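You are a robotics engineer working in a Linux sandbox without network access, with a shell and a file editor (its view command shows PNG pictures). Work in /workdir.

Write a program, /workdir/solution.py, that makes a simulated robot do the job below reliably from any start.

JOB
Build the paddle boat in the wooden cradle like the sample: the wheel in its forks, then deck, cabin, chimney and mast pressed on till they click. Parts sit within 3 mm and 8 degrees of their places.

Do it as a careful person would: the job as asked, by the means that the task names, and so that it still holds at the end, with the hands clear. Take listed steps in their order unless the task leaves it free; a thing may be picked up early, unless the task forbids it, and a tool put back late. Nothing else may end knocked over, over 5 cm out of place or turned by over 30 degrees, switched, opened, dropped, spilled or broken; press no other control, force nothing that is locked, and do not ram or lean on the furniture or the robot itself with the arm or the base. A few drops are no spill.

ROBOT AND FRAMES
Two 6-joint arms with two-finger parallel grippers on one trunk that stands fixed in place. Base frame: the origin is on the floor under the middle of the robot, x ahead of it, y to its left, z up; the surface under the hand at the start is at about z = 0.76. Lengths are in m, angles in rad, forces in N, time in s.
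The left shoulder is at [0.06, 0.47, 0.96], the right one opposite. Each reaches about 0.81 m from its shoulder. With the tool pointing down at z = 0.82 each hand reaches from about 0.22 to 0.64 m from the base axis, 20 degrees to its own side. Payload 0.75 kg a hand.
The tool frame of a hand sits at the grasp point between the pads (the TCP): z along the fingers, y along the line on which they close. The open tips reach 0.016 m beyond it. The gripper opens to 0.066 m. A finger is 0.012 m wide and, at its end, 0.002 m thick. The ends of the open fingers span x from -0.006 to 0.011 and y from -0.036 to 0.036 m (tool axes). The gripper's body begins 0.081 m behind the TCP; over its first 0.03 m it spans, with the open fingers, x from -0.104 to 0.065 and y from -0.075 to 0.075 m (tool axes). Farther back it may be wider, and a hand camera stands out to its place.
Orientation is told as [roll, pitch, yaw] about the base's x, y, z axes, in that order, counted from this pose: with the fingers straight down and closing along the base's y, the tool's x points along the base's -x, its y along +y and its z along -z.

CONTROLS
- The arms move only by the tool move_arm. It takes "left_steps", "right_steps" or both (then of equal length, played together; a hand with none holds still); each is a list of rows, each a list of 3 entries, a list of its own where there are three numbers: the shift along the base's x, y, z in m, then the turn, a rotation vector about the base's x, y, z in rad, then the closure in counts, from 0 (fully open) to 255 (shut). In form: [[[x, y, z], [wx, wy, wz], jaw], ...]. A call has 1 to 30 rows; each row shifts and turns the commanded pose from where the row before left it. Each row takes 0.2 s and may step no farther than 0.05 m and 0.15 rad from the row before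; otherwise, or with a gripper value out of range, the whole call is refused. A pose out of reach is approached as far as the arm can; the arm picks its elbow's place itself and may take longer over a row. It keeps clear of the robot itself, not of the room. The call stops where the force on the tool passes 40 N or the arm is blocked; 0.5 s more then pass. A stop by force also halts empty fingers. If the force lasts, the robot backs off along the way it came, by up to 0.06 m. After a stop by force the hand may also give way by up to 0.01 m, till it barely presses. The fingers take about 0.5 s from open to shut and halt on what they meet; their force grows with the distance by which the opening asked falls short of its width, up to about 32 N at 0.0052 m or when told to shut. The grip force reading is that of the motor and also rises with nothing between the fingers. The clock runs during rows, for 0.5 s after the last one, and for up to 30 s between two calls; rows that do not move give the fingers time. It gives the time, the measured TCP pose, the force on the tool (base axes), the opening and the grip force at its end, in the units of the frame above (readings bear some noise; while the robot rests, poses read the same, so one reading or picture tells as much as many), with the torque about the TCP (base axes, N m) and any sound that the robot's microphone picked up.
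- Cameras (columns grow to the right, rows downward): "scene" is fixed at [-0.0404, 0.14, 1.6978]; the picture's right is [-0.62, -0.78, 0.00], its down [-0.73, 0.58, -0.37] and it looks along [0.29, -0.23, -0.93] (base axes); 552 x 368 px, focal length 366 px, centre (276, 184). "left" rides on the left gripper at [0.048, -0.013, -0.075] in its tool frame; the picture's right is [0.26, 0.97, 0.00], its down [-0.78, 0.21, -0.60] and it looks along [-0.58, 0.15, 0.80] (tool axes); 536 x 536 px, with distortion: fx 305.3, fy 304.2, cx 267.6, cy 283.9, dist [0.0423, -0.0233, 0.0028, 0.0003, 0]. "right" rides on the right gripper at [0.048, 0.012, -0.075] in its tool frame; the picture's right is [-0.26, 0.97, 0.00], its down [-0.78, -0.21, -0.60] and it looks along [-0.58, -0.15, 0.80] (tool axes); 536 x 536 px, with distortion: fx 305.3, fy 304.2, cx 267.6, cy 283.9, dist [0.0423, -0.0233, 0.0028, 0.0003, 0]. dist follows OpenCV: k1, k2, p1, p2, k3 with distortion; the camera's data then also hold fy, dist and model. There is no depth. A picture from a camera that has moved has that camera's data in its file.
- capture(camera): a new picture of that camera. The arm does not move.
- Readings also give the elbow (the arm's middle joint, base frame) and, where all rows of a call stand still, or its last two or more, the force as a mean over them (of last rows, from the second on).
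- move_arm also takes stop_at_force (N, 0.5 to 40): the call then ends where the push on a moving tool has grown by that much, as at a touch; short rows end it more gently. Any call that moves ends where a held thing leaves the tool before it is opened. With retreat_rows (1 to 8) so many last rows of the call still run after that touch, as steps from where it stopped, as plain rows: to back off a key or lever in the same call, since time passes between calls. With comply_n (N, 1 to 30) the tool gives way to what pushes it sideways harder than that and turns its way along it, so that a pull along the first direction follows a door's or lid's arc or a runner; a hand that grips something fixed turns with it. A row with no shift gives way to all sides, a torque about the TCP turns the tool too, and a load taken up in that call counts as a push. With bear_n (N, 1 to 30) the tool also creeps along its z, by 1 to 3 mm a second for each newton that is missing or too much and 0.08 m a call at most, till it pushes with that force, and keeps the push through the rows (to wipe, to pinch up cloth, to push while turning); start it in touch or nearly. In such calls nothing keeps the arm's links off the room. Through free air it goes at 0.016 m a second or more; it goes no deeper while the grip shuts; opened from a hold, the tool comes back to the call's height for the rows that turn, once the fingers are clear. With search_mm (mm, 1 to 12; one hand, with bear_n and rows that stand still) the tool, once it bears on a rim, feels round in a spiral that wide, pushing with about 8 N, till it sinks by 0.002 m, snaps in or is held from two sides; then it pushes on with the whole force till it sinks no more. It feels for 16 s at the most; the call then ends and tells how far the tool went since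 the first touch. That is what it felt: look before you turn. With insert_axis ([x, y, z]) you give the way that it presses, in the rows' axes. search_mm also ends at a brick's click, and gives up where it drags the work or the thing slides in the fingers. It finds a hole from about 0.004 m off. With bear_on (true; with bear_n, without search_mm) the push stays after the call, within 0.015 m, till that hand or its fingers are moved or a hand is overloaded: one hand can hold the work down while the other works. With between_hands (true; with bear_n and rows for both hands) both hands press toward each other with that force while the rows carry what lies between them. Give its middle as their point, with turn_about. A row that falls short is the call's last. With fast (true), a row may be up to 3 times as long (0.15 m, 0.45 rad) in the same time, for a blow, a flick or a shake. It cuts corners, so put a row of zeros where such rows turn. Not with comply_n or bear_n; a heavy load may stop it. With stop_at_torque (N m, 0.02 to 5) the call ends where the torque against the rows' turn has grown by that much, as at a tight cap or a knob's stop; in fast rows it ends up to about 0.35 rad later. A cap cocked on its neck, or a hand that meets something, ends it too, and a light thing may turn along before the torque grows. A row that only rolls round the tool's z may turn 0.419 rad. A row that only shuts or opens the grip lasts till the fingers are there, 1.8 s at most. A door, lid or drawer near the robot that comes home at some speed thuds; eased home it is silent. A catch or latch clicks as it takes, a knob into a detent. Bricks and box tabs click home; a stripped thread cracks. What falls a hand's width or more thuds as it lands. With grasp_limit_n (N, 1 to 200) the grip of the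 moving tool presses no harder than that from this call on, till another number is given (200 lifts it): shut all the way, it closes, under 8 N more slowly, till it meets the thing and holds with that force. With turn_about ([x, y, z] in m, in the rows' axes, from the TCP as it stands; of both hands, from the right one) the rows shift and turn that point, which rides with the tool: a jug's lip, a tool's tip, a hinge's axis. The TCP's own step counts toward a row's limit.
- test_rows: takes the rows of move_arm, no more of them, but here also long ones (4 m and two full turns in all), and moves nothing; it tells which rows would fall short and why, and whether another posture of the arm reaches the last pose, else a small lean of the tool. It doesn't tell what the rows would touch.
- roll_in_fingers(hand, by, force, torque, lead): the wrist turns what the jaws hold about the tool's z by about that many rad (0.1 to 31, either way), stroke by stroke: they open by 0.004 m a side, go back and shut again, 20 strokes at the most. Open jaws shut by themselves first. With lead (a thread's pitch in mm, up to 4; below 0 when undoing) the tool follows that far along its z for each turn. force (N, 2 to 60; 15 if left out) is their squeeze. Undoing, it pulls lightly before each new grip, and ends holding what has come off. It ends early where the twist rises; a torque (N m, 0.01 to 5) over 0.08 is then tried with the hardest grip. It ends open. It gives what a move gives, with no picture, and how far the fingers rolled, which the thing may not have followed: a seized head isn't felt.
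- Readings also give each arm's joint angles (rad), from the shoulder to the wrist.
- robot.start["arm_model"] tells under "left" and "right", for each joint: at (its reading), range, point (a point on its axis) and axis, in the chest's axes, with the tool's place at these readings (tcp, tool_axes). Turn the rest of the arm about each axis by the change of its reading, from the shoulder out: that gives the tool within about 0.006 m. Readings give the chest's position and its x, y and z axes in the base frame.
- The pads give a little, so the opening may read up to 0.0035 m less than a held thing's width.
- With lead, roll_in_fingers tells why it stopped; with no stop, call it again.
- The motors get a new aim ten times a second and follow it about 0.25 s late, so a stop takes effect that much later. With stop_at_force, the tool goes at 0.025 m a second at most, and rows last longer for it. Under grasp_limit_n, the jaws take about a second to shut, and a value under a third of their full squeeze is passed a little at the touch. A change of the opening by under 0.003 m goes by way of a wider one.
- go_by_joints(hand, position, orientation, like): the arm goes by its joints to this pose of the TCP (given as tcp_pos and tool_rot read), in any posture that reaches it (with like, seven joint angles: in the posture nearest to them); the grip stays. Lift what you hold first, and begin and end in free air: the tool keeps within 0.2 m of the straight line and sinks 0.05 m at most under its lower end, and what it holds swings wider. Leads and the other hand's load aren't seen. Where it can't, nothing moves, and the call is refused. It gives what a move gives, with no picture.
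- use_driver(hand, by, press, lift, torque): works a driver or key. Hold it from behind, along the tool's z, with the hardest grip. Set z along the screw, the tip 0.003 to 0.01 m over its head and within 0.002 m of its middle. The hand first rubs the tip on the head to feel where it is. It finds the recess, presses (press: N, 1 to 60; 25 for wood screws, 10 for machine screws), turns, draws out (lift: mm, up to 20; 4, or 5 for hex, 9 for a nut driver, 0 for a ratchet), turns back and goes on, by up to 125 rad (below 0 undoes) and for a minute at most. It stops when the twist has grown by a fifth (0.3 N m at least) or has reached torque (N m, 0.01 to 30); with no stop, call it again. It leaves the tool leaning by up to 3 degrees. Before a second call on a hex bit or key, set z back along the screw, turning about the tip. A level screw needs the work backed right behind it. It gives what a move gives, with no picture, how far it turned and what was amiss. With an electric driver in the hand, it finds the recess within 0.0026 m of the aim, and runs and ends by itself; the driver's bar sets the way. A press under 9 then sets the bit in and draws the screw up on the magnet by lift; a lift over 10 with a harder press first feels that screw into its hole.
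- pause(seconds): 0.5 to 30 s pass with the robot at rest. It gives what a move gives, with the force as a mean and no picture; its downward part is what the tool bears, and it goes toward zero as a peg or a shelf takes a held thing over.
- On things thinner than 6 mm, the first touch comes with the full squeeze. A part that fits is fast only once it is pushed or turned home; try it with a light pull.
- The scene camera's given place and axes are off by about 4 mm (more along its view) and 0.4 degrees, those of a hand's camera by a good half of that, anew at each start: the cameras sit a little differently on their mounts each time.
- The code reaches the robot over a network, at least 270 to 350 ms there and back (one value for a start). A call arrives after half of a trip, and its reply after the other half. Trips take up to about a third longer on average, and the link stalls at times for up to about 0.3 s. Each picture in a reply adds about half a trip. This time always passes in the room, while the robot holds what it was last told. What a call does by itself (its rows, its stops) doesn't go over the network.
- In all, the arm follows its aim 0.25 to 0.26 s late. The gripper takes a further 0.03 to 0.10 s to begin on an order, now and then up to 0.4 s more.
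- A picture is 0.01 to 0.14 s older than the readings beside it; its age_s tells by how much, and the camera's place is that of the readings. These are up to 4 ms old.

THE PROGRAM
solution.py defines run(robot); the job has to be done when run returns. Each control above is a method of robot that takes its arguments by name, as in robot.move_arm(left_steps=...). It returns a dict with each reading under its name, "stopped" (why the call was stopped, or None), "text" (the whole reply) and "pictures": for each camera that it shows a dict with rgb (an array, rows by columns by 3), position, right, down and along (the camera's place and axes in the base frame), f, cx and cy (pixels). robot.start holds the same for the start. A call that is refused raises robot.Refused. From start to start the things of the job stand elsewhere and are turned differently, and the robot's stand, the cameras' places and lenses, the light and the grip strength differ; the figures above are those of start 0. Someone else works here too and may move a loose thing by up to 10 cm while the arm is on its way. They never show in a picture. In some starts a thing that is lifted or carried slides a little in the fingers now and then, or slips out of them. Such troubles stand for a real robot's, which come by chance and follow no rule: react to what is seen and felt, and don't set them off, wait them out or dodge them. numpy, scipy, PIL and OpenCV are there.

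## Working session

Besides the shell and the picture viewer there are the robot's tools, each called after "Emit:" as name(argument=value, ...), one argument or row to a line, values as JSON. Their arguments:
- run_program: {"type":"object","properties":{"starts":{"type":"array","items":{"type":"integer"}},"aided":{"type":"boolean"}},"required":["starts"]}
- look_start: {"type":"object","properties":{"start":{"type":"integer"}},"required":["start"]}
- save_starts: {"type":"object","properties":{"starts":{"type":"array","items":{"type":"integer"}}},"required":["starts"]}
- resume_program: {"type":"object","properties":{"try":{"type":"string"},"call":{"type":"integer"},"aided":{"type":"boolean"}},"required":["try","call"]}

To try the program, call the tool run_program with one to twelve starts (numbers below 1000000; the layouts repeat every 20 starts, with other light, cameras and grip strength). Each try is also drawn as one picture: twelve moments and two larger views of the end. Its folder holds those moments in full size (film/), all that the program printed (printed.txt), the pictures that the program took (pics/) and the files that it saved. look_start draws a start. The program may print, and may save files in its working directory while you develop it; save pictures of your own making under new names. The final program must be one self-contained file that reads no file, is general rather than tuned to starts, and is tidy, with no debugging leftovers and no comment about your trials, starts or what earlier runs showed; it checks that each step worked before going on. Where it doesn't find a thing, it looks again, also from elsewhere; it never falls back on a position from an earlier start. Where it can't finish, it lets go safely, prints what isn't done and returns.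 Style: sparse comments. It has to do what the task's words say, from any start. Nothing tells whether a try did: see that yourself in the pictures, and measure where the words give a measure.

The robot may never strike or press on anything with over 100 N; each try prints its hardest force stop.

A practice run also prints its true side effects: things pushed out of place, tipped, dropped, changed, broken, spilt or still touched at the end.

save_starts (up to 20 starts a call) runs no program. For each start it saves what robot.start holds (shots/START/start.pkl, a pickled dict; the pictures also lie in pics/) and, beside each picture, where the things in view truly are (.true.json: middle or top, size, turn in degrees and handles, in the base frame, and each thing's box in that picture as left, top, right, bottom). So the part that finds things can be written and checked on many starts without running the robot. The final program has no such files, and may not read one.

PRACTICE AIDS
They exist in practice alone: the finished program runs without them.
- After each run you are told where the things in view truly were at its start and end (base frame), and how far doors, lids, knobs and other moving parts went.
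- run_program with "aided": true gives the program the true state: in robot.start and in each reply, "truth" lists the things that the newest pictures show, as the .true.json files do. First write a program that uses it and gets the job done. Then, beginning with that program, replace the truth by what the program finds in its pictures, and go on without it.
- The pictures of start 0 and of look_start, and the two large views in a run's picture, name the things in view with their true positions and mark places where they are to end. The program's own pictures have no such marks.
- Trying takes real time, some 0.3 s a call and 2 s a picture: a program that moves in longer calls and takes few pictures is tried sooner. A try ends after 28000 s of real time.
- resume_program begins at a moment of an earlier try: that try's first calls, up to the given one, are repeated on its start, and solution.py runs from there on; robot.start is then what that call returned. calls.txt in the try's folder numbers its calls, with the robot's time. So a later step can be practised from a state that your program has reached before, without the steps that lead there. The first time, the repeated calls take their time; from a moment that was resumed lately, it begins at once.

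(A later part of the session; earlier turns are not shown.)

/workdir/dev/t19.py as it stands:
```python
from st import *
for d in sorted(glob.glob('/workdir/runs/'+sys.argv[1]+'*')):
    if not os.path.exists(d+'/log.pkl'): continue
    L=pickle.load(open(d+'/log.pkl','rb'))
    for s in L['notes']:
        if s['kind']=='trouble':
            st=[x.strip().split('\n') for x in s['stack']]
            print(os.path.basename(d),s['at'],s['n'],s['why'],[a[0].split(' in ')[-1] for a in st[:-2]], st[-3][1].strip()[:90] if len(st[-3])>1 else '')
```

Emit:
run_program(
  starts=[4000,4021,4042,4065,4088,4112,4133,4156,4178,4199,4203,4229],
)

```text
start 4000: the program ran to its end; ended at 693 s after 284 calls; force stops 0; side effects: none; picture: runs/044_start4000/film.png
truly, at the start (base frame, m): red hull middle [0.299, 0.206, 0.774], turned 160.0 degrees; green paddle wheel middle [0.333, 0.11, 0.779], turned -103.0 degrees; yellow deck middle [0.279, -0.256, 0.766], turned -104.0 degrees; blue cabin middle [0.375, -0.176, 0.778], turned -107.0 degrees; orange chimney middle [0.363, -0.305, 0.782], turned 139.0 degrees; purple mast middle [0.349, -0.118, 0.774], turned 103.0 degrees; glued sample boat middle [0.452, 0.026, 0.817], turned -90.0 degrees; marker pen middle [0.505, 0.05, 0.769], turned -78.0 degrees; kitchen scale tare button middle [0.469, -0.305, 0.779], slid to -0.0 (shut 0.0, open 0.002); kitchen scale middle [0.555, -0.25, 0.769], turned -90.0 degrees; olive towel middle [0.645, 0.149, 0.781]
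truly, at the end (base frame, m): red hull middle [0.325, -0.035, 0.784], turned -90.0 degrees; green paddle wheel middle [0.327, 0.028, 0.791], turned -90.0 degrees; yellow deck middle [0.325, -0.035, 0.798], turned -90.0 degrees; blue cabin middle [0.325, -0.046, 0.816], turned -90.0 degrees; orange chimney middle [0.325, -0.01, 0.82], turned 138.0 degrees; purple mast middle [0.325, -0.073, 0.831], turned 92.0 degrees; kitchen scale tare button middle [0.469, -0.305, 0.779], slid to -0.0 (shut 0.0, open 0.002); kitchen scale middle [0.555, -0.25, 0.769], turned -90.0 degrees
truly, parts that move: kitchen scale tare button slides from 0 (shut) to 2 (open) mm: -0 at the start, -0 to -0 on the way, -0 at the end; sealer timer turns from -120 (shut) to 120 (open) degrees: -51.4 at the start, -51.4 to -51.4 on the way, -51.4 at the end; sealer arm turns from -20 (shut) to 0 (open) degrees: -20 at the start, -20 to -20 on the way, -20 at the end
The boat is built.
calls 284 pictures 93 real 972 cpu 145

start 4021: the program ran to its end; ended at 828 s after 349 calls; force stops 0; side effects: none; picture: runs/044_start4021/film.png
truly, at the start (base frame, m): red hull middle [0.393, 0.327, 0.774], turned -9.0 degrees; green paddle wheel middle [0.471, 0.204, 0.779], turned -105.0 degrees; yellow deck middle [0.415, -0.221, 0.766], turned 169.0 degrees; blue cabin middle [0.471, -0.087, 0.778], turned -14.0 degrees; orange chimney middle [0.582, -0.024, 0.782], turned -106.0 degrees; purple mast middle [0.438, 0.009, 0.774], turned -126.0 degrees; glued sample boat middle [0.552, 0.126, 0.817], turned -90.0 degrees; kitchen scale tare button middle [0.569, -0.205, 0.779], slid to -0.0 (shut 0.0, open 0.002); marker pen middle [0.605, 0.15, 0.769], turned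 -78.0 degrees; kitchen scale middle [0.655, -0.15, 0.769], turned -90.0 degrees
truly, at the end (base frame, m): red hull middle [0.425, 0.063, 0.784], turned -90.0 degrees; green paddle wheel middle [0.424, 0.126, 0.791], turned -90.0 degrees; yellow deck middle [0.425, 0.063, 0.798], turned -90.0 degrees; blue cabin middle [0.425, 0.053, 0.816], turned 90.0 degrees; orange chimney middle [0.425, 0.089, 0.82], turned -60.0 degrees; purple mast middle [0.425, 0.025, 0.831], turned 90.0 degrees; kitchen scale tare button middle [0.569, -0.205, 0.779], slid to -0.0 (shut 0.0, open 0.002); glued sample boat middle [0.552, 0.126, 0.817], turned -90.0 degrees
truly, parts that move: kitchen scale tare button slides from 0 (shut) to 2 (open) mm: -0 at the start, -0 to -0 on the way, -0 at the end; sealer timer turns from -120 (shut) to 120 (open) degrees: -51.4 at the start, -51.4 to -51.4 on the way, -51.4 at the end; sealer arm turns from -20 (shut) to 0 (open) degrees: -20 at the start, -20 to -20 on the way, -20 at the end
the mast is not in the fingers as it was
The boat is built.
calls 349 pictures 111 real 1059 cpu 151

start 4042: the program ran to its end; ended at 653 s after 270 calls; force stops 0; side effects: none; picture: runs/044_start4042/film.png
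truly, at the start (base frame, m): red hull middle [0.36, 0.297, 0.774], turned -84.0 degrees; green paddle wheel middle [0.457, 0.207, 0.779], turned -70.0 degrees; yellow deck middle [0.34, -0.164, 0.766], turned -93.0 degrees; blue cabin middle [0.435, -0.24, 0.778], turned 68.0 degrees; orange chimney middle [0.424, -0.074, 0.782], turned -146.0 degrees; purple mast middle [0.436, -0.153, 0.764], turned -70.0 degrees; glued sample boat middle [0.552, 0.126, 0.817], turned -90.0 degrees; marker pen middle [0.605, 0.15, 0.769], turned -78.0 degrees; kitchen scale tare button middle [0.569, -0.205, 0.779], slid to -0.0 (shut 0.0, open 0.002); olive towel middle [0.745, 0.249, 0.781]
truly, at the end (base frame, m): red hull middle [0.425, 0.065, 0.784], turned -90.0 degrees; green paddle wheel middle [0.426, 0.128, 0.791], turned -90.0 degrees; yellow deck middle [0.425, 0.065, 0.798], turned -90.0 degrees; blue cabin middle [0.425, 0.055, 0.816], turned 90.0 degrees; orange chimney middle [0.425, 0.091, 0.82], turned 176.0 degrees; purple mast middle [0.425, 0.027, 0.831], turned 90.0 degrees; kitchen scale tare button middle [0.569, -0.205, 0.779], slid to -0.0 (shut 0.0, open 0.002); glued sample boat middle [0.552, 0.126, 0.817], turned -90.0 degrees
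truly, parts that move: kitchen scale tare button slides from 0 (shut) to 2 (open) mm: -0 at the start, -0 to -0 on the way, -0 at the end; sealer timer turns from -120 (shut) to 120 (open) degrees: -51.4 at the start, -51.4 to -51.4 on the way, -51.4 at the end; sealer arm turns from -20 (shut) to 0 (open) degrees: -20 at the start, -20 to -20 on the way, -20 at the end
The boat is built.
calls 270 pictures 89 real 852 cpu 102

start 4065: the program ran to its end; ended at 857 s after 356 calls; force stops 0; side effects: none; picture: runs/044_start4065/film.png
truly, at the start (base frame, m): red hull middle [0.43, 0.239, 0.774], turned -51.0 degrees; green paddle wheel middle [0.38, 0.11, 0.779], turned -90.0 degrees; yellow deck middle [0.252, -0.272, 0.766], turned -95.0 degrees; blue cabin middle [0.377, -0.337, 0.778], turned 45.0 degrees; orange chimney middle [0.254, 0.033, 0.782], turned 158.0 degrees; purple mast middle [0.359, -0.1, 0.772], turned 36.0 degrees; glued sample boat middle [0.452, 0.026, 0.817], turned -90.0 degrees; kitchen scale tare button middle [0.469, -0.305, 0.779], slid to -0.0 (shut 0.0, open 0.002); marker pen middle [0.505, 0.05, 0.769], turned -78.0 degrees; kitchen scale middle [0.555, -0.25, 0.769], turned -90.0 degrees; olive towel middle [0.645, 0.149, 0.781]; sealer timer middle [0.677, -0.167, 0.79], turned to -51.4 degrees (shut -120.0, open 120.0)
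truly, at the end (base frame, m): red hull middle [0.324, -0.035, 0.784], turned -90.0 degrees; green paddle wheel middle [0.324, 0.028, 0.791], turned -90.0 degrees; yellow deck middle [0.324, -0.035, 0.798], turned -90.0 degrees; blue cabin middle [0.324, -0.045, 0.816], turned 90.0 degrees; orange chimney middle [0.324, -0.009, 0.82], turned 157.0 degrees; purple mast middle [0.324, -0.073, 0.831], turned 90.0 degrees; kitchen scale tare button middle [0.469, -0.305, 0.779], slid to -0.0 (shut 0.0, open 0.002); kitchen scale middle [0.555, -0.25, 0.769], turned -90.0 degrees
truly, parts that move: kitchen scale tare button slides from 0 (shut) to 2 (open) mm: -0 at the start, -0 to -0 on the way, -0 at the end; sealer timer turns from -120 (shut) to 120 (open) degrees: -51.4 at the start, -51.4 to -51.4 on the way, -51.4 at the end; sealer arm turns from -20 (shut) to 0 (open) degrees: -20 at the start, -20 to -20 on the way, -20 at the end
the hull is not where it was
The boat is built.
calls 356 pictures 113 real 1084 cpu 158

start 4088: the program ran to its end; ended at 666 s after 264 calls; force stops 0; side effects: none; picture: runs/044_start4088/film.png
truly, at the start (base frame, m): red hull middle [0.462, 0.225, 0.774], turned -179.0 degrees; green paddle wheel middle [0.377, 0.148, 0.779], turned -85.0 degrees; yellow deck middle [0.259, -0.205, 0.766], turned -93.0 degrees; blue cabin middle [0.403, -0.074, 0.778], turned 151.0 degrees; orange chimney middle [0.46, -0.062, 0.782], turned 66.0 degrees; purple mast middle [0.36, -0.127, 0.764], turned 119.0 degrees; kitchen scale tare button middle [0.469, -0.255, 0.779], slid to -0.0 (shut 0.0, open 0.002); kitchen scale middle [0.555, -0.2, 0.769], turned -90.0 degrees; glued sample boat middle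 [0.452, 0.076, 0.817], turned -90.0 degrees; marker pen middle [0.505, 0.1, 0.769], turned -78.0 degrees; sealer timer middle [0.677, -0.117, 0.79], turned to -51.4 degrees (shut -120.0, open 120.0); olive towel middle [0.645, 0.199, 0.781]
truly, at the end (base frame, m): red hull middle [0.326, 0.014, 0.784], turned -90.0 degrees; green paddle wheel middle [0.326, 0.077, 0.791], turned -91.0 degrees; yellow deck middle [0.326, 0.014, 0.798], turned -90.0 degrees; blue cabin middle [0.326, 0.004, 0.816], turned -90.0 degrees; orange chimney middle [0.326, 0.04, 0.82], turned 113.0 degrees; purple mast middle [0.326, -0.024, 0.831], turned 91.0 degrees; kitchen scale tare button middle [0.469, -0.255, 0.779], slid to -0.0 (shut 0.0, open 0.002); kitchen scale middle [0.555, -0.2, 0.769], turned -90.0 degrees; glued sample boat middle [0.452, 0.076, 0.817], turned -90.0 degrees; marker pen middle [0.505, 0.1, 0.769], turned -78.0 degrees
truly, parts that move: kitchen scale tare button slides from 0 (shut) to 2 (open) mm: -0 at the start, -0 to -0 on the way, -0 at the end; sealer timer turns from -120 (shut) to 120 (open) degrees: -51.4 at the start, -51.4 to -51.4 on the way, -51.4 at the end; sealer arm turns from -20 (shut) to 0 (open) degrees: -20 at the start, -20 to -20 on the way, -20 at the end
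The boat is built.
calls 264 pictures 88 real 895 cpu 117

start 4112: the program ran to its end; ended at 609 s after 265 calls; force stops 0; side effects: none; picture: runs/044_start4112/film.png
truly, at the start (base frame, m): red hull middle [0.366, 0.369, 0.774], turned 59.0 degrees; green paddle wheel middle [0.418, 0.155, 0.779], turned -100.0 degrees; yellow deck middle [0.323, -0.216, 0.766], turned -95.0 degrees; blue cabin middle [0.419, -0.281, 0.778], turned -9.0 degrees; orange chimney middle [0.401, -0.119, 0.782], turned 38.0 degrees; purple mast middle [0.283, -0.044, 0.764], turned -166.0 degrees; kitchen scale tare button middle [0.519, -0.255, 0.779], slid to -0.0 (shut 0.0, open 0.002); glued sample boat middle [0.502, 0.076, 0.817], turned -90.0 degrees; kitchen scale middle [0.605, -0.2, 0.769], turned -90.0 degrees; marker pen middle [0.555, 0.1, 0.769], turned -78.0 degrees
truly, at the end (base frame, m): red hull middle [0.376, 0.015, 0.784], turned -90.0 degrees; green paddle wheel middle [0.376, 0.078, 0.791], turned -90.0 degrees; yellow deck middle [0.376, 0.015, 0.798], turned -90.0 degrees; blue cabin middle [0.376, 0.004, 0.816], turned 90.0 degrees; orange chimney middle [0.375, 0.04, 0.82], turned 37.0 degrees; purple mast middle [0.376, -0.023, 0.831], turned 91.0 degrees; kitchen scale tare button middle [0.519, -0.255, 0.779], slid to -0.0 (shut 0.0, open 0.002); kitchen scale middle [0.605, -0.2, 0.769], turned -90.0 degrees; glued sample boat middle [0.502, 0.076, 0.817], turned -90.0 degrees
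truly, parts that move: kitchen scale tare button slides from 0 (shut) to 2 (open) mm: -0 at the start, -0 to -0 on the way, -0 at the end; sealer timer turns from -120 (shut) to 120 (open) degrees: -51.4 at the start, -51.4 to -51.4 on the way, -51.4 at the end
The boat is built.
calls 265 pictures 88 real 816 cpu 93

start 4133: the program ran to its end; ended at 597 s after 249 calls; force stops 0; side effects: none; picture: runs/044_start4133/film.png
truly, at the start (base frame, m): red hull middle [0.338, 0.244, 0.774], turned -85.0 degrees; green paddle wheel middle [0.43, 0.16, 0.779], turned -90.0 degrees; yellow deck middle [0.305, -0.195, 0.766], turned -83.0 degrees; blue cabin middle [0.475, -0.062, 0.778], turned 124.0 degrees; orange chimney middle [0.287, -0.022, 0.782], turned -126.0 degrees; purple mast middle [0.413, -0.182, 0.764], turned -33.0 degrees; kitchen scale tare button middle [0.519, -0.255, 0.779], slid to -0.0 (shut 0.0, open 0.002); glued sample boat middle [0.502, 0.076, 0.817], turned -90.0 degrees; kitchen scale middle [0.605, -0.2, 0.769], turned -90.0 degrees; marker pen middle [0.555, 0.1, 0.769], turned -78.0 degrees; olive towel middle [0.695, 0.199, 0.781]; sealer timer middle [0.727, -0.117, 0.79], turned to -51.4 degrees (shut -120.0, open 120.0)
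truly, at the end (base frame, m): red hull middle [0.375, 0.015, 0.784], turned -90.0 degrees; green paddle wheel middle [0.375, 0.078, 0.791], turned -90.0 degrees; yellow deck middle [0.375, 0.015, 0.798], turned -90.0 degrees; blue cabin middle [0.375, 0.004, 0.816], turned 89.0 degrees; orange chimney middle [0.375, 0.04, 0.82], turned -162.0 degrees; purple mast middle [0.375, -0.024, 0.831], turned 91.0 degrees; kitchen scale tare button middle [0.519, -0.255, 0.779], slid to -0.0 (shut 0.0, open 0.002); kitchen scale middle [0.605, -0.2, 0.769], turned -90.0 degrees; glued sample boat middle [0.502, 0.076, 0.817], turned -90.0 degrees
truly, parts that move: kitchen scale tare button slides from 0 (shut) to 2 (open) mm: -0 at the start, -0 to -0 on the way, -0 at the end; sealer timer turns from -120 (shut) to 120 (open) degrees: -51.4 at the start, -51.4 to -51.4 on the way, -51.4 at the end; top stock drawer slides from 0 (shut) to 475 (open) mm: 0 at the start, 0 to 0 on the way, 0 at the end; tool cupboard door turns from 0 (shut) to 108 (open) degrees: 0 at the start, 0 to 0 on the way, 0 at the end; sealer arm turns from -20 (shut) to 0 (open) degrees: -20 at the start, -20 to -20 on the way, -20 at the end
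The boat is built.
calls 249 pictures 85 real 823 cpu 101

start 4156: the program ran to its end; ended at 952 s after 421 calls; force stops 0; side effects: none; picture: runs/044_start4156/film.png
truly, at the start (base frame, m): red hull middle [0.387, 0.371, 0.774], turned 32.0 degrees; green paddle wheel middle [0.418, 0.249, 0.779], turned -86.0 degrees; yellow deck middle [0.302, -0.086, 0.766], turned -95.0 degrees; blue cabin middle [0.425, -0.044, 0.778], turned -145.0 degrees; orange chimney middle [0.447, 0.139, 0.782], turned -109.0 degrees; purple mast middle [0.441, -0.187, 0.764], turned 174.0 degrees; kitchen scale tare button middle [0.519, -0.155, 0.779], slid to -0.0 (shut 0.0, open 0.002); glued sample boat middle [0.502, 0.176, 0.817], turned -90.0 degrees; kitchen scale middle [0.605, -0.1, 0.769], turned -90.0 degrees; marker pen middle [0.555, 0.2, 0.769], turned -78.0 degrees; sealer timer middle [0.727, -0.017, 0.79], turned to -51.4 degrees (shut -120.0, open 120.0)
truly, at the end (base frame, m): red hull middle [0.374, 0.115, 0.784], turned -90.0 degrees; green paddle wheel middle [0.374, 0.179, 0.791], turned -90.0 degrees; yellow deck middle [0.374, 0.115, 0.798], turned -90.0 degrees; blue cabin middle [0.374, 0.105, 0.816], turned -90.0 degrees; orange chimney middle [0.374, 0.141, 0.82], turned 153.0 degrees; purple mast middle [0.374, 0.077, 0.831], turned 90.0 degrees; glued sample boat middle [0.502, 0.176, 0.817], turned -90.0 degrees; kitchen scale tare button middle [0.519, -0.155, 0.779], slid to -0.0 (shut 0.0, open 0.002); marker pen middle [0.555, 0.2, 0.769], turned -78.0 degrees
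truly, parts that move: kitchen scale tare button slides from 0 (shut) to 2 (open) mm: -0 at the start, -0 to -0 on the way, -0 at the end; sealer timer turns from -120 (shut) to 120 (open) degrees: -51.4 at the start, -51.4 to -51.4 on the way, -51.4 at the end; top stock drawer slides from 0 (shut) to 475 (open) mm: 0 at the start, 0 to 0 on the way, 0 at the end; second stock drawer slides from 0 (shut) to 475 (open) mm: 0 at the start, 0 to 0 on the way, 0 at the end; tool cupboard door turns from 0 (shut) to 108 (open) degrees: 0 at the start, 0 to 0 on the way, 0 at the end; sealer arm turns from -20 (shut) to 0 (open) degrees: -20 at the start, -20 to -20 on the way, -20 at the end
the fingers missed the mast
All parts sit in their places, but not all of them were heard to click.
calls 421 pictures 110 real 1082 cpu 130

start 4178: the program ran to its end; ended at 760 s after 309 calls; force stops 0; side effects: none; picture: runs/044_start4178/film.png
truly, at the start (base frame, m): red hull middle [0.383, 0.373, 0.774], turned 148.0 degrees; green paddle wheel middle [0.339, 0.203, 0.779], turned -97.0 degrees; yellow deck middle [0.274, -0.166, 0.766], turned -109.0 degrees; blue cabin middle [0.395, -0.108, 0.778], turned -170.0 degrees; orange chimney middle [0.447, -0.024, 0.782], turned -105.0 degrees; purple mast middle [0.337, 0.016, 0.774], turned 68.0 degrees; kitchen scale tare button middle [0.469, -0.205, 0.779], slid to -0.0 (shut 0.0, open 0.002); kitchen scale middle [0.555, -0.15, 0.769], turned -90.0 degrees; glued sample boat middle [0.452, 0.126, 0.817], turned -90.0 degrees; marker pen middle [0.505, 0.15, 0.769], turned -78.0 degrees; sealer timer middle [0.677, -0.066, 0.79], turned to -51.4 degrees (shut -120.0, open 120.0)
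truly, at the end (base frame, m): red hull middle [0.325, 0.063, 0.784], turned -90.0 degrees; green paddle wheel middle [0.327, 0.126, 0.791], turned -90.0 degrees; yellow deck middle [0.325, 0.063, 0.798], turned -90.0 degrees; blue cabin middle [0.325, 0.053, 0.816], turned -90.0 degrees; orange chimney middle [0.325, 0.089, 0.82], turned -144.0 degrees; purple mast middle [0.325, 0.025, 0.831], turned 91.0 degrees; kitchen scale tare button middle [0.469, -0.205, 0.779], slid to -0.0 (shut 0.0, open 0.002); glued sample boat middle [0.452, 0.126, 0.817], turned -90.0 degrees; marker pen middle [0.505, 0.15, 0.769], turned -78.0 degrees; kitchen scale middle [0.555, -0.15, 0.769], turned -90.0 degrees; olive towel middle [0.645, 0.25, 0.781]
truly, parts that move: kitchen scale tare button slides from 0 (shut) to 2 (open) mm: -0 at the start, -0 to -0 on the way, -0 at the end; sealer timer turns from -120 (shut) to 120 (open) degrees: -51.4 at the start, -51.4 to -51.4 on the way, -51.4 at the end; sealer arm turns from -20 (shut) to 0 (open) degrees: -20 at the start, -20 to -20 on the way, -20 at the end; tool cupboard door turns from 0 (shut) to 108 (open) degrees: 0 at the start, 0 to 0 on the way, 0 at the end
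The boat is built.
calls 309 pictures 94 real 1050 cpu 136

start 4199: the program ran to its end; ended at 775 s after 318 calls; force stops 0; side effects: none; picture: runs/044_start4199/film.png
truly, at the start (base frame, m): red hull middle [0.359, 0.337, 0.774], turned 94.0 degrees; green paddle wheel middle [0.443, 0.249, 0.779], turned -88.0 degrees; yellow deck middle [0.354, -0.098, 0.766], turned -101.0 degrees; blue cabin middle [0.501, -0.029, 0.778], turned 60.0 degrees; orange chimney middle [0.428, -0.069, 0.782], turned -148.0 degrees; purple mast middle [0.433, 0.097, 0.774], turned -67.0 degrees; glued sample boat middle [0.552, 0.176, 0.817], turned -90.0 degrees; marker pen middle [0.605, 0.2, 0.769], turned -78.0 degrees; kitchen scale tare button middle [0.569, -0.155, 0.779], slid to -0.0 (shut 0.0, open 0.002)
truly, at the end (base frame, m): red hull middle [0.425, 0.115, 0.784], turned -90.0 degrees; green paddle wheel middle [0.427, 0.178, 0.791], turned -90.0 degrees; yellow deck middle [0.425, 0.115, 0.798], turned -90.0 degrees; blue cabin middle [0.425, 0.105, 0.816], turned 90.0 degrees; orange chimney middle [0.426, 0.141, 0.82], turned 171.0 degrees; purple mast middle [0.425, 0.077, 0.831], turned 89.0 degrees; glued sample boat middle [0.552, 0.176, 0.817], turned -90.0 degrees; kitchen scale tare button middle [0.569, -0.155, 0.779], slid to -0.0 (shut 0.0, open 0.002); marker pen middle [0.605, 0.2, 0.769], turned -78.0 degrees
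truly, parts that move: kitchen scale tare button slides from 0 (shut) to 2 (open) mm: -0 at the start, -0 to -0 on the way, -0 at the end; sealer timer turns from -120 (shut) to 120 (open) degrees: -51.4 at the start, -51.4 to -51.4 on the way, -51.4 at the end; sealer arm turns from -20 (shut) to 0 (open) degrees: -20 at the start, -20 to -20 on the way, -20 at the end
The boat is built.
calls 318 pictures 102 real 1008 cpu 136

start 4203: the program ran to its end; ended at 863 s after 344 calls; force stops 1, the hardest at 40 N; side effects: none; picture: runs/044_start4203/film.png
truly, at the start (base frame, m): red hull middle [0.369, 0.31, 0.774], turned 168.0 degrees; green paddle wheel middle [0.32, 0.146, 0.779], turned -71.0 degrees; yellow deck middle [0.285, -0.199, 0.766], turned -90.0 degrees; blue cabin middle [0.399, -0.274, 0.778], turned 35.0 degrees; orange chimney middle [0.369, 0.055, 0.792], turned -83.0 degrees; purple mast middle [0.428, -0.016, 0.77], turned 0.0 degrees; glued sample boat middle [0.502, 0.076, 0.817], turned -90.0 degrees; kitchen scale tare button middle [0.519, -0.255, 0.779], slid to -0.0 (shut 0.0, open 0.002); marker pen middle [0.555, 0.1, 0.769], turned -78.0 degrees; kitchen scale middle [0.605, -0.2, 0.769], turned -90.0 degrees; sealer timer middle [0.727, -0.117, 0.79], turned to -51.4 degrees (shut -120.0, open 120.0)
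truly, at the end (base frame, m): red hull middle [0.375, 0.013, 0.784], turned -90.0 degrees; green paddle wheel middle [0.374, 0.076, 0.791], turned -90.0 degrees; yellow deck middle [0.375, 0.013, 0.798], turned -90.0 degrees; blue cabin middle [0.375, 0.003, 0.816], turned 91.0 degrees; orange chimney middle [0.375, 0.039, 0.82], turned -55.0 degrees; purple mast middle [0.375, -0.025, 0.831], turned 90.0 degrees; kitchen scale tare button middle [0.519, -0.255, 0.779], slid to -0.0 (shut 0.0, open 0.002); kitchen scale middle [0.605, -0.2, 0.769], turned -90.0 degrees; glued sample boat middle [0.502, 0.076, 0.817], turned -90.0 degrees
truly, parts that move: kitchen scale tare button slides from 0 (shut) to 2 (open) mm: -0 at the start, -0 to -0 on the way, -0 at the end; sealer timer turns from -120 (shut) to 120 (open) degrees: -51.4 at the start, -51.4 to -51.4 on the way, -51.4 at the end; sealer arm turns from -20 (shut) to 0 (open) degrees: -20 at the start, -20 to -20 on the way, -20 at the end
the arm was stopped: stopped in row 1 (right hand): the force on the tool passed its limit at 40 N (the readings are from after the stop); the commanded pose is now the measured one
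the mast is not where it was
the wheel does not sit in its place
The boat is built.
calls 344 pictures 113 real 1127 cpu 195

start 4229: the program ran to its end; ended at 909 s after 353 calls; force stops 0; side effects: none; picture: runs/044_start4229/film.png
truly, at the start (base frame, m): red hull middle [0.374, 0.258, 0.774], turned 154.0 degrees; green paddle wheel middle [0.353, 0.109, 0.779], turned -86.0 degrees; yellow deck middle [0.265, -0.251, 0.766], turned -90.0 degrees; blue cabin middle [0.391, -0.205, 0.778], turned 46.0 degrees; orange chimney middle [0.342, -0.154, 0.769], turned -140.0 degrees; purple mast middle [0.322, -0.081, 0.774], turned 162.0 degrees; glued sample boat middle [0.452, 0.026, 0.817], turned -90.0 degrees; kitchen scale tare button middle [0.469, -0.305, 0.779], slid to -0.0 (shut 0.0, open 0.002); marker pen middle [0.505, 0.05, 0.769], turned -78.0 degrees; kitchen scale middle [0.555, -0.25, 0.769], turned -90.0 degrees; olive towel middle [0.645, 0.149, 0.781]; sealer timer middle [0.677, -0.167, 0.79], turned to -51.4 degrees (shut -120.0, open 120.0)
truly, at the end (base frame, m): red hull middle [0.324, -0.035, 0.784], turned -90.0 degrees; green paddle wheel middle [0.325, 0.028, 0.791], turned -90.0 degrees; yellow deck middle [0.324, -0.035, 0.798], turned -90.0 degrees; blue cabin middle [0.324, -0.045, 0.816], turned 90.0 degrees; orange chimney middle [0.324, -0.009, 0.82], turned 33.0 degrees; purple mast middle [0.324, -0.073, 0.831], turned 91.0 degrees; kitchen scale tare button middle [0.469, -0.305, 0.779], slid to -0.0 (shut 0.0, open 0.002); kitchen scale middle [0.555, -0.25, 0.769], turned -90.0 degrees
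truly, parts that move: kitchen scale tare button slides from 0 (shut) to 2 (open) mm: -0 at the start, -0 to -0 on the way, -0 at the end; sealer timer turns from -120 (shut) to 120 (open) degrees: -51.4 at the start, -51.4 to -51.4 on the way, -51.4 at the end; sealer arm turns from -20 (shut) to 0 (open) degrees: -20 at the start, -20 to -20 on the way, -20 at the end
the mast is not where it was
the deck is not where it was
something keeps the fingers from the chimney
The boat is built.
calls 353 pictures 115 real 1221 cpu 203
```

```bash
cd /workdir; cat runs/044_start4156/dbg.txt | cut -c1-200 | sed -n '20,200p'
```

```text
[133/44]   down [ 1.3 -1.1  4.1] [2.6, -1.0, 6.1] 12
[134/45]   seen [ 1.1 -1.3  3.9  0.6 -0.  -0.7]
[139/47]   deck sits [ 0.   0.5  2.7 -1.3  0.6 -0.7] 0.8 snaps 0 pops 0
[143/48]   fingertips on deck [-0.3  1.1  1.9] 5.3
[144/48]   thumb 4 [-0.2  1.1  1.8] 3.2
[145/48]   thumb 8 [-0.3  1.4  1. ] 6.0
[146/48]   thumb 12 [-0.4  1.5  0.9] 9.0
[147/48]   thumb 17 [-0.4  1.6  0.8] 13.3
[148/48]   thumb 23 [-0.4  1.6  0.8] 15.4
[154/50] cabin left left True 2.6
[162/52]   at grip 0 [ 0.7  1.7 -0.7  0.5 -0.1  0.2]
[167/54]   look 2.98
[172/55]   look 1.89
[176/56]   look 0.8
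[177/56]   down [ 1.1 -0.2  0.6] [-1.7, 4.8, 3.7] 4
[178/56]   down [ 1.  -0.2  0.7] [1.4, -3.5, 2.2] 8
[179/56]   down [ 0.9 -0.1  0.5] [1.3, -1.2, 4.8] 12
[180/56]   down [1.  0.1 0.3] [4.2, -5.4, 8.8] 17
[181/56]   down [1.  0.3 0.1] [2.5, -1.1, 11.0] 23
[182/57]   seen [  0.3   0.2   0.3   1.6   1.9 179.3]
[183/57]   heard snap
[187/59]   cabin sits [-0.2 -0.5  0.2  0.9  0.2  0. ] 0.86 snaps 1 pops 0
[193/60]   fingertips on cabin [ 1.1 -1.   1. ] 2.3
[194/60]   thumb 4 [ 0.3 -1.7  1.4] -0.7
[195/60]   thumb 8 [ 0.4 -1.5  1.9] 0.5
[196/60]   thumb 12 [ 0.9 -1.5  0.8] 7.4
[197/60]   thumb 17 [ 0.8 -1.7  0.6] 10.9
[198/60]   thumb 23 [ 0.8 -1.7  0.5] 12.9
[203/61]   fingertips on deck [ 1.3 -1.9  0.2] 6.8
[204/61]   thumb 4 [ 1.7 -2.1  0.1] 5.7
[205/61]   thumb 8 [ 1.6 -2.4  0.2] 10.6
[206/61]   thumb 12 [ 1.6 -2.4  0.2] 12.1
[207/61]   thumb 17 [ 1.7 -2.4  0.1] 16.7
[208/61]   thumb 23 [ 1.6 -2.3  0.1] 19.6
[214/63] chimney left left True 0.1
[223/65]   at grip 1 [-0.1  0.6  1.4 -0.  -0.  -0.1]
[227/66]   no watcher
[231/68]   watched [ 1.  -0.6 -1.1  0.5 -0.9 -0. ] 0.75
[231/68]   look 19.03
[234/70]   watched [ 0.9  0.4  0.9 -0.3  2.9 -0. ] 0.8
[234/70]   look 3.05
[238/72]   watched [-0.3 -0.  -0.6 -0.1 -1.4 -0.1] 0.78
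[238/72]   look 1.4
[239/72]   heard snap
[239/72]   down [0.8 0.7 0.6] [-7.3, 8.7, 6.0] 4
[246/74]   seat [ 0.3  0.5  0.3 -0.1  0.1  0.2] 0.8 711
[246/74]   chimney sits [ -0.2  -0.1   0.4  -0.2   0.5 -15.4] 0.84 snaps 2 pops 0
[251/75]   fingertips on cabin [ 1.3 -0.1  0.8] 7.0
[252/75]   thumb 4 [ 0.7 -0.2  0.7] 4.1
[253/75]   thumb 8 [ 0.7 -0.2  0.6] 6.6
[254/75]   thumb 12 [ 0.7 -0.1  0.5] 13.1
[255/75]   thumb 17 [ 0.6 -0.1  0.4] 15.8
[256/75]   thumb 23 [ 0.6 -0.1  0.3] 20.1
[262/76]   fingertips on deck [-0.4  1.   0.3] 3.7
[263/76]   thumb 4 [-0.2  0.7  0.2] 1.5
[264/76]   thumb 8 [-0.5  1.2  0. ] 5.7
[265/76]   thumb 12 [-0.6  1.5  0.1] 8.5
[266/76]   thumb 17 [-0.7  1.8  0. ] 15.4
[267/76]   thumb 23 [-0.7  1.9  0. ] 18.0
[272/77]   fingertips on chimney [-0.3 -0.7  0.7] 3.9
[273/77]   thumb 4 [-1.1 -0.   0.3] 7.6
[274/77]   thumb 8 [-1.3  0.4  0.4] 3.8
[275/77]   thumb 12 [-1.2  0.3  0.2] 11.4
[276/77]   thumb 17 [-1.   0.4  0.1] 16.1
[277/77]   thumb 23 [-1.   0.4  0.1] 20.3
[283/79] mast right left True 5.7
[290/81]   at grip 0 [ 3.1  1.4 -0.2  0.3 -0.4  0.1]
[293/82]   slid [ 0.4  0.1 -6.3 -0.3  1.9 -0. ] 0.74
[297/84]   other hand sees [ 1.7  1.8 -1.9  5.6 10.4 11.6] 0.63 82
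[297/84]   depth 0.63 [-0.   0.1  0.1]
[299/85]   other hand sees [-0.4  0.7  1.6  0.3 -0.1  0.5] 0.73 88
[299/85]   depth 0.65 [ 0.3 -1.1 -1.5]
[300/85]   taker at [ 1.8  1.3  3.8 -0.3 -0.1  0.1]
[301/85] !! the fingers missed the mast
[315/87]   seat [-1.  -0.5  0.3  0.2 -0.1 -0.4] 0.83 804
[315/87]   review deck 0.85 343
[315/87]   review cabin 0.92 322
[315/87]   review chimney 0.79 212
[320/89] mast right left True 7.8
[332/91]   at grip 1 [ 1.  -0.5 -0.1  0.8  1.7 -0.2]
[335/92]   slid [ 0.  -0.2 -0.  12.  -0.8  0.4] 0.89
[337/93]   slid [ 1.6  0.7 -4.8  1.3  3.6  0.7] 0.88
[339/94]   other hand sees [ 0.   3.8 -2.6  3.9  0.7 -2.2] 0.94 127
[339/94]   depth 0.84 [-0.1  0.5  0.9]
[341/95]   other hand sees [ 0.5 -0.1  0.1  0.1 -0.1  0.2] 0.86 115
[341/95]   depth 0.81 [0.  0.1 0.1]
[342/95]   taker at [ 0.9 -0.4  1.3 -0.   0.1  0.1]
[347/96]   slid [-0.8 -0.2  4.5  0.7  0.   0.3] 0.84
[351/98]   watched [ 1.  -0.2 -2.3 -0.6 -0.3  0.7] 0.85
[351/98]   look 18.95
[362/100]   watched [-0.1  0.1 -0.4 -0.  -0.4 -0.4] 0.88
[362/100]   look 4.8
[369/102]   watched [-0.  -0.1  0.3  0.2  0.1 -0. ] 0.92
[369/102]   look 1.14
[370/102]   heard snap
[370/102]   down [ 0.6 -0.2  0.5] [-5.2, 6.4, 4.3] 4
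[376/104]   seat [ 0.  -0.3  0.5 -0.1 -0.1 -0.6] 0.9 849
[376/104]   mast sits [-0.1  0.1  0.2  0.2  0.1  0. ] 0.95 snaps 3 pops 0
[380/105]   fingertips on cabin [1.  0.8 1.8] 7.6
[381/105]   thumb 4 [1.  0.8 1.7] 4.5
[382/105]   thumb 8 [0.8 0.9 1.6] 7.5
[383/105]   thumb 12 [0.7 1.1 1.6] 8.3
[384/105]   thumb 17 [0.7 1.3 1.4] 14.0
[385/105]   thumb 23 [0.6 1.5 1.4] 17.7
[391/106]   fingertips on deck [-0.2  1.6  3.4] 2.1
[392/106]   thumb 4 [-1.2  3.8  1.4] 3.5
[393/106]   thumb 8 [-1.1  3.8  1.5] 3.6
[394/106]   thumb 12 [-1.   3.8  1.3] 8.6
[395/106]   thumb 17 [-1.1  3.9  1.2] 10.9
[396/106]   thumb 23 [-1.1  3.9  1.2] 13.9
[401/107]   fingertips on mast [0.3 1.1 0.3] 0.0
[402/107]   thumb 4 [0.5 0.7 0. ] 3.3
[403/107]   thumb 8 [ 0.4  0.6 -0.2] 9.4
[404/107]   thumb 12 [ 0.2  0.7 -0.2] 12.3
[405/107]   thumb 17 [-0.5  1.3 -0.3] 9.1
[410/108]   fingertips on chimney [-0.9 -0.4  0.7] 3.3
[411/108]   thumb 4 [-0.9 -0.8  0.7] 5.9
[412/108]   thumb 8 [-0.8 -0.7  0.6] 9.4
[413/108]   thumb 12 [-1.  -0.6  0.5] 11.0
[414/108]   thumb 17 [-1.3 -0.2  0.4] 13.2
[415/108]   thumb 23 [-1.2 -0.1  0.1] 18.8
[420/110]   seat [-1.1 -0.7  0.2 -0.2 -0.  -0. ] 0.83 935
[420/110]   review deck 0.91 376
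[420/110]   review cabin 0.86 293
[420/110]   review chimney 0.77 224
[420/110]   review mast 0.96 272
```

```bash
cd /workdir; cat runs/044_start4203/dbg.txt | cut -c1-200 | sed -n '1,50p'; cd dev; python t19.py 044
```

```text
[37/17] chimney left left False 0.2
[47/19]   at grip 1 [-0.7  0.5 -0.7  0.2  0.5  0.1]
[62/23] mast right 3.4
[70/25]   at grip 0 [ 0.7  2.2 -0.1 -0.2 -0.   0.1]
[71/25] stopped in row 1 (right hand): the force on the tool passed its limit at 40 N (the readings are from after the stop); the commanded pose is now the measured one
[71/25] !! the arm was stopped: stopped in row 1 (right hand): the force on the tool passed its limit at 40 N (the readings are from after the stop); the commanded pose is now the measured one
[73/25] mast right 3.4
[75/26] !! the mast is not where it was
[79/28] mast right 3.8
[89/30]   at grip 3 [0.6 2.3 1.2 0.8 0.  0.3]
[92/31]   slid [ -6.5   0.6  -7.8 -18.7  -8.8   7.1] 0.98
[107/36] hull left left True 0.9
[116/38]   at grip 1 [ 0.1 -0.6  0.5 -0.2 -0.1  0.1]
[123/41]   look 4.11
[125/42]   look 0.98
[126/42]   down [ 0.2 -0.7  2.4] [-1.9, 3.4, 3.8] 4
[127/42]   down [-0.1  0.2  1.6] [4.8, -6.6, -1.0] 8
[132/44]   hull sits [-0.7  0.3 -0.  -0.4  0.2 -0.3] 0.93 snaps 0 pops 0
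[136/46] wheel left left True 0.1
[143/48]   at grip 0 [ 0.9 -0.1 -1.   0.6  0.1  0.1]
[148/50]   look 4.81
[150/51]   look 1.1
[151/51]   down [-0.6  1.6 -0.4] [-6.0, 7.8, 2.9] 4
[156/53]   wheel sits [   0.8    0.8    3.6  124.5 -128.    -0.5] 0.85 snaps 0 pops 0
[156/53] !! the wheel does not sit in its place
[160/55]   seat [-0.2 -0.3  0.3 -0.6  0.1  1. ] 0.87 568
[180/64] deck right right True 1.7
[187/66]   at grip 0 [ 1.   0.4 -0.   0.   0.1 -0.3]
[194/69]   look 7.08
[196/70]   look 0.93
[197/70]   heard snap
[197/70]   down [-0.2  0.5  1.1] [-4.5, -5.8, 3.6] 4
[202/72]   seat [ 0.2 -0.3  0.2 -0.8  0.1  0.7] 0.87 659
[202/72]   deck sits [-0.1 -0.   0.  -0.   0.   0. ] 0.94 snaps 1 pops 0
[206/74] cabin right right True 1.1
[213/76]   at grip 0 [ 1.   0.7  1.3  0.1 -0.  -0.2]
[218/78]   look 6.71
[225/79]   look 1.49
[228/80]   look 1.55
[231/81]   look 0.31
[232/81]   down [0.7 1.2 0.7] [-5.4, -7.0, 3.0] 4
[233/81]   down [0.1 0.5 2.3] [-11.4, -16.3, -1.5] 8
[234/81]   down [0.1 0.3 1.2] [3.4, 3.2, 4.0] 12
[235/81]   heard snap
[235/81]   down [-0.5  0.3 -0.5] [-1.0, 0.3, 6.0] 17
[240/83]   seat [ 0.8 -0.2  0.5 -0.5  0.   0.4] 0.87 749
[240/83]   cabin sits [  -0.2    0.6   -0.2   -0.5    2.4 -179.7] 0.89 snaps 2 pops 0
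[245/85] chimney left left True 0.4
[253/87]   at grip 0 [ 0.3  0.5 -0.6 -0.1  0.1 -0.3]
[261/90]   watched [-0.7  0.4 -0.7 -0.8  0.1  0.1] 0.81
044_start4021 51 20 ('the mast is not in the fingers as it was',) ['_logged_step', 'step', 'carry_out', 'pick'] self.check_grip(way.arm)
044_start4065 71 26 ('the hull is not where it was',) ['step', 'carry_out', 'pick', 'grasp'] H = self.confirm(arm, part) @ held
044_start4156 301 85 ('the fingers missed the mast',) ['_logged_step', 'step', 'carry_out', 'hand_over'] self.close_on(way, part, T, held)
044_start4203 71 25 ('the arm was stopped: stopped in row 1 (right hand): the force on the tool passed its limit at 40 N (the readings are from after the stop); the commanded pose is now the measured one',) ['grasp', 'close_on', 'set_jaw', '_logged_send'] out = _send(self, aims, **o)
044_start4203 75 26 ('the mast is not where it was',) ['step', 'carry_out', 'pick', 'grasp'] H = self.confirm(arm, part) @ held
044_start4203 156 53 ('the wheel does not sit in its place',) ['_logged_step', 'step', 'carry_out', 'fit_on'] return self.check_fit(arm, part)
044_start4229 42 18 ('the mast is not where it was',) ['step', 'carry_out', 'pick', 'grasp'] H = self.confirm(arm, part) @ held
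044_start4229 131 47 ('the deck is not where it was',) ['step', 'carry_out', 'pick', 'grasp'] T = self.confirm(arm, part)
044_start4229 218 72 ('something keeps the fingers from the chimney',) ['_logged_step', 'step', 'carry_out', 'pick'] self.grasp(part, way)
```

```bash
cd /workdir; sed -n '1,22p' runs/044_start4156/dbg.txt | cut -c1-200; ls runs/044_start4156; grep -n -i -E "click|sound|heard|pop|snap" runs/044_start4156/calls.txt | cut -c1-300 | head; sed -n '125,135p;178,186p' runs/044_start4156/calls.txt | cut -c1-260
```

```text
[43/19] hull left left True 0.0
[51/21]   at grip 0 [ 0.9  0.3 -0.6  0.3  0.2 -0.1]
[58/24]   look 5.78
[61/25]   look 1.1
[62/25]   down [0.6 0.8 0.6] [-0.8, 1.6, 7.4] 4
[67/27]   hull sits [-0.4 -1.   0.1 -1.   0.   0.3] 0.91 snaps 0 pops 0
[71/29] wheel left left True 0.0
[78/31]   at grip 0 [ 0.2  0.4  0.5 -0.1  0.5 -0.2]
[83/33]   look 7.65
[91/34]   look 1.01
[92/34]   down [ 0.9 -1.3  2.3] [0.2, 0.1, 3.6] 4
[93/34]   down [ 1.  -0.4  1.8] [5.1, -5.2, 0.8] 8
[98/36]   wheel sits [   0.2    0.1    0.1  124.6 -128.8   -0.5] 0.73 snaps 0 pops 0
[103/38] deck left left True 2.0
[118/40]   at grip 5 [ 0.6  1.1 -2.8  0.4 -0.1 -0.4]
[125/43]   look 8.63
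[130/44]   look 0.65
[131/44]   down [ 1.3 -1.3  4.1] [-5.0, 6.4, 11.0] 4
[132/44]   down [ 1.3 -1.3  4.2] [-3.8, 4.4, 2.7] 8
[133/44]   down [ 1.3 -1.1  4.1] [2.6, -1.0, 6.1] 12
[134/45]   seen [ 1.1 -1.3  3.9  0.6 -0.  -0.7]
[139/47]   deck sits [ 0.   0.5  2.7 -1.3  0.6 -0.7] 0.8 snaps 0 pops 0
calls.txt
dbg.txt
film
film.png
log.pkl
pics
printed.txt
solution.py
125 309.3 s capture
126 311.8 s move_arm
127 313.9 s move_arm
128 315.9 s move_arm
129 318.0 s move_arm
130 318.3 s capture
131 321.2 s move_arm
132 322.6 s move_arm
133 324.1 s move_arm
134 324.4 s capture
135 326.7 s move_arm
178 419.5 s move_arm
179 421.0 s move_arm
180 422.4 s move_arm
181 423.8 s move_arm
182 424.1 s capture
183 426.6 s move_arm
184 428.8 s move_arm
185 429.2 s capture
186 432.8 s move_arm
```

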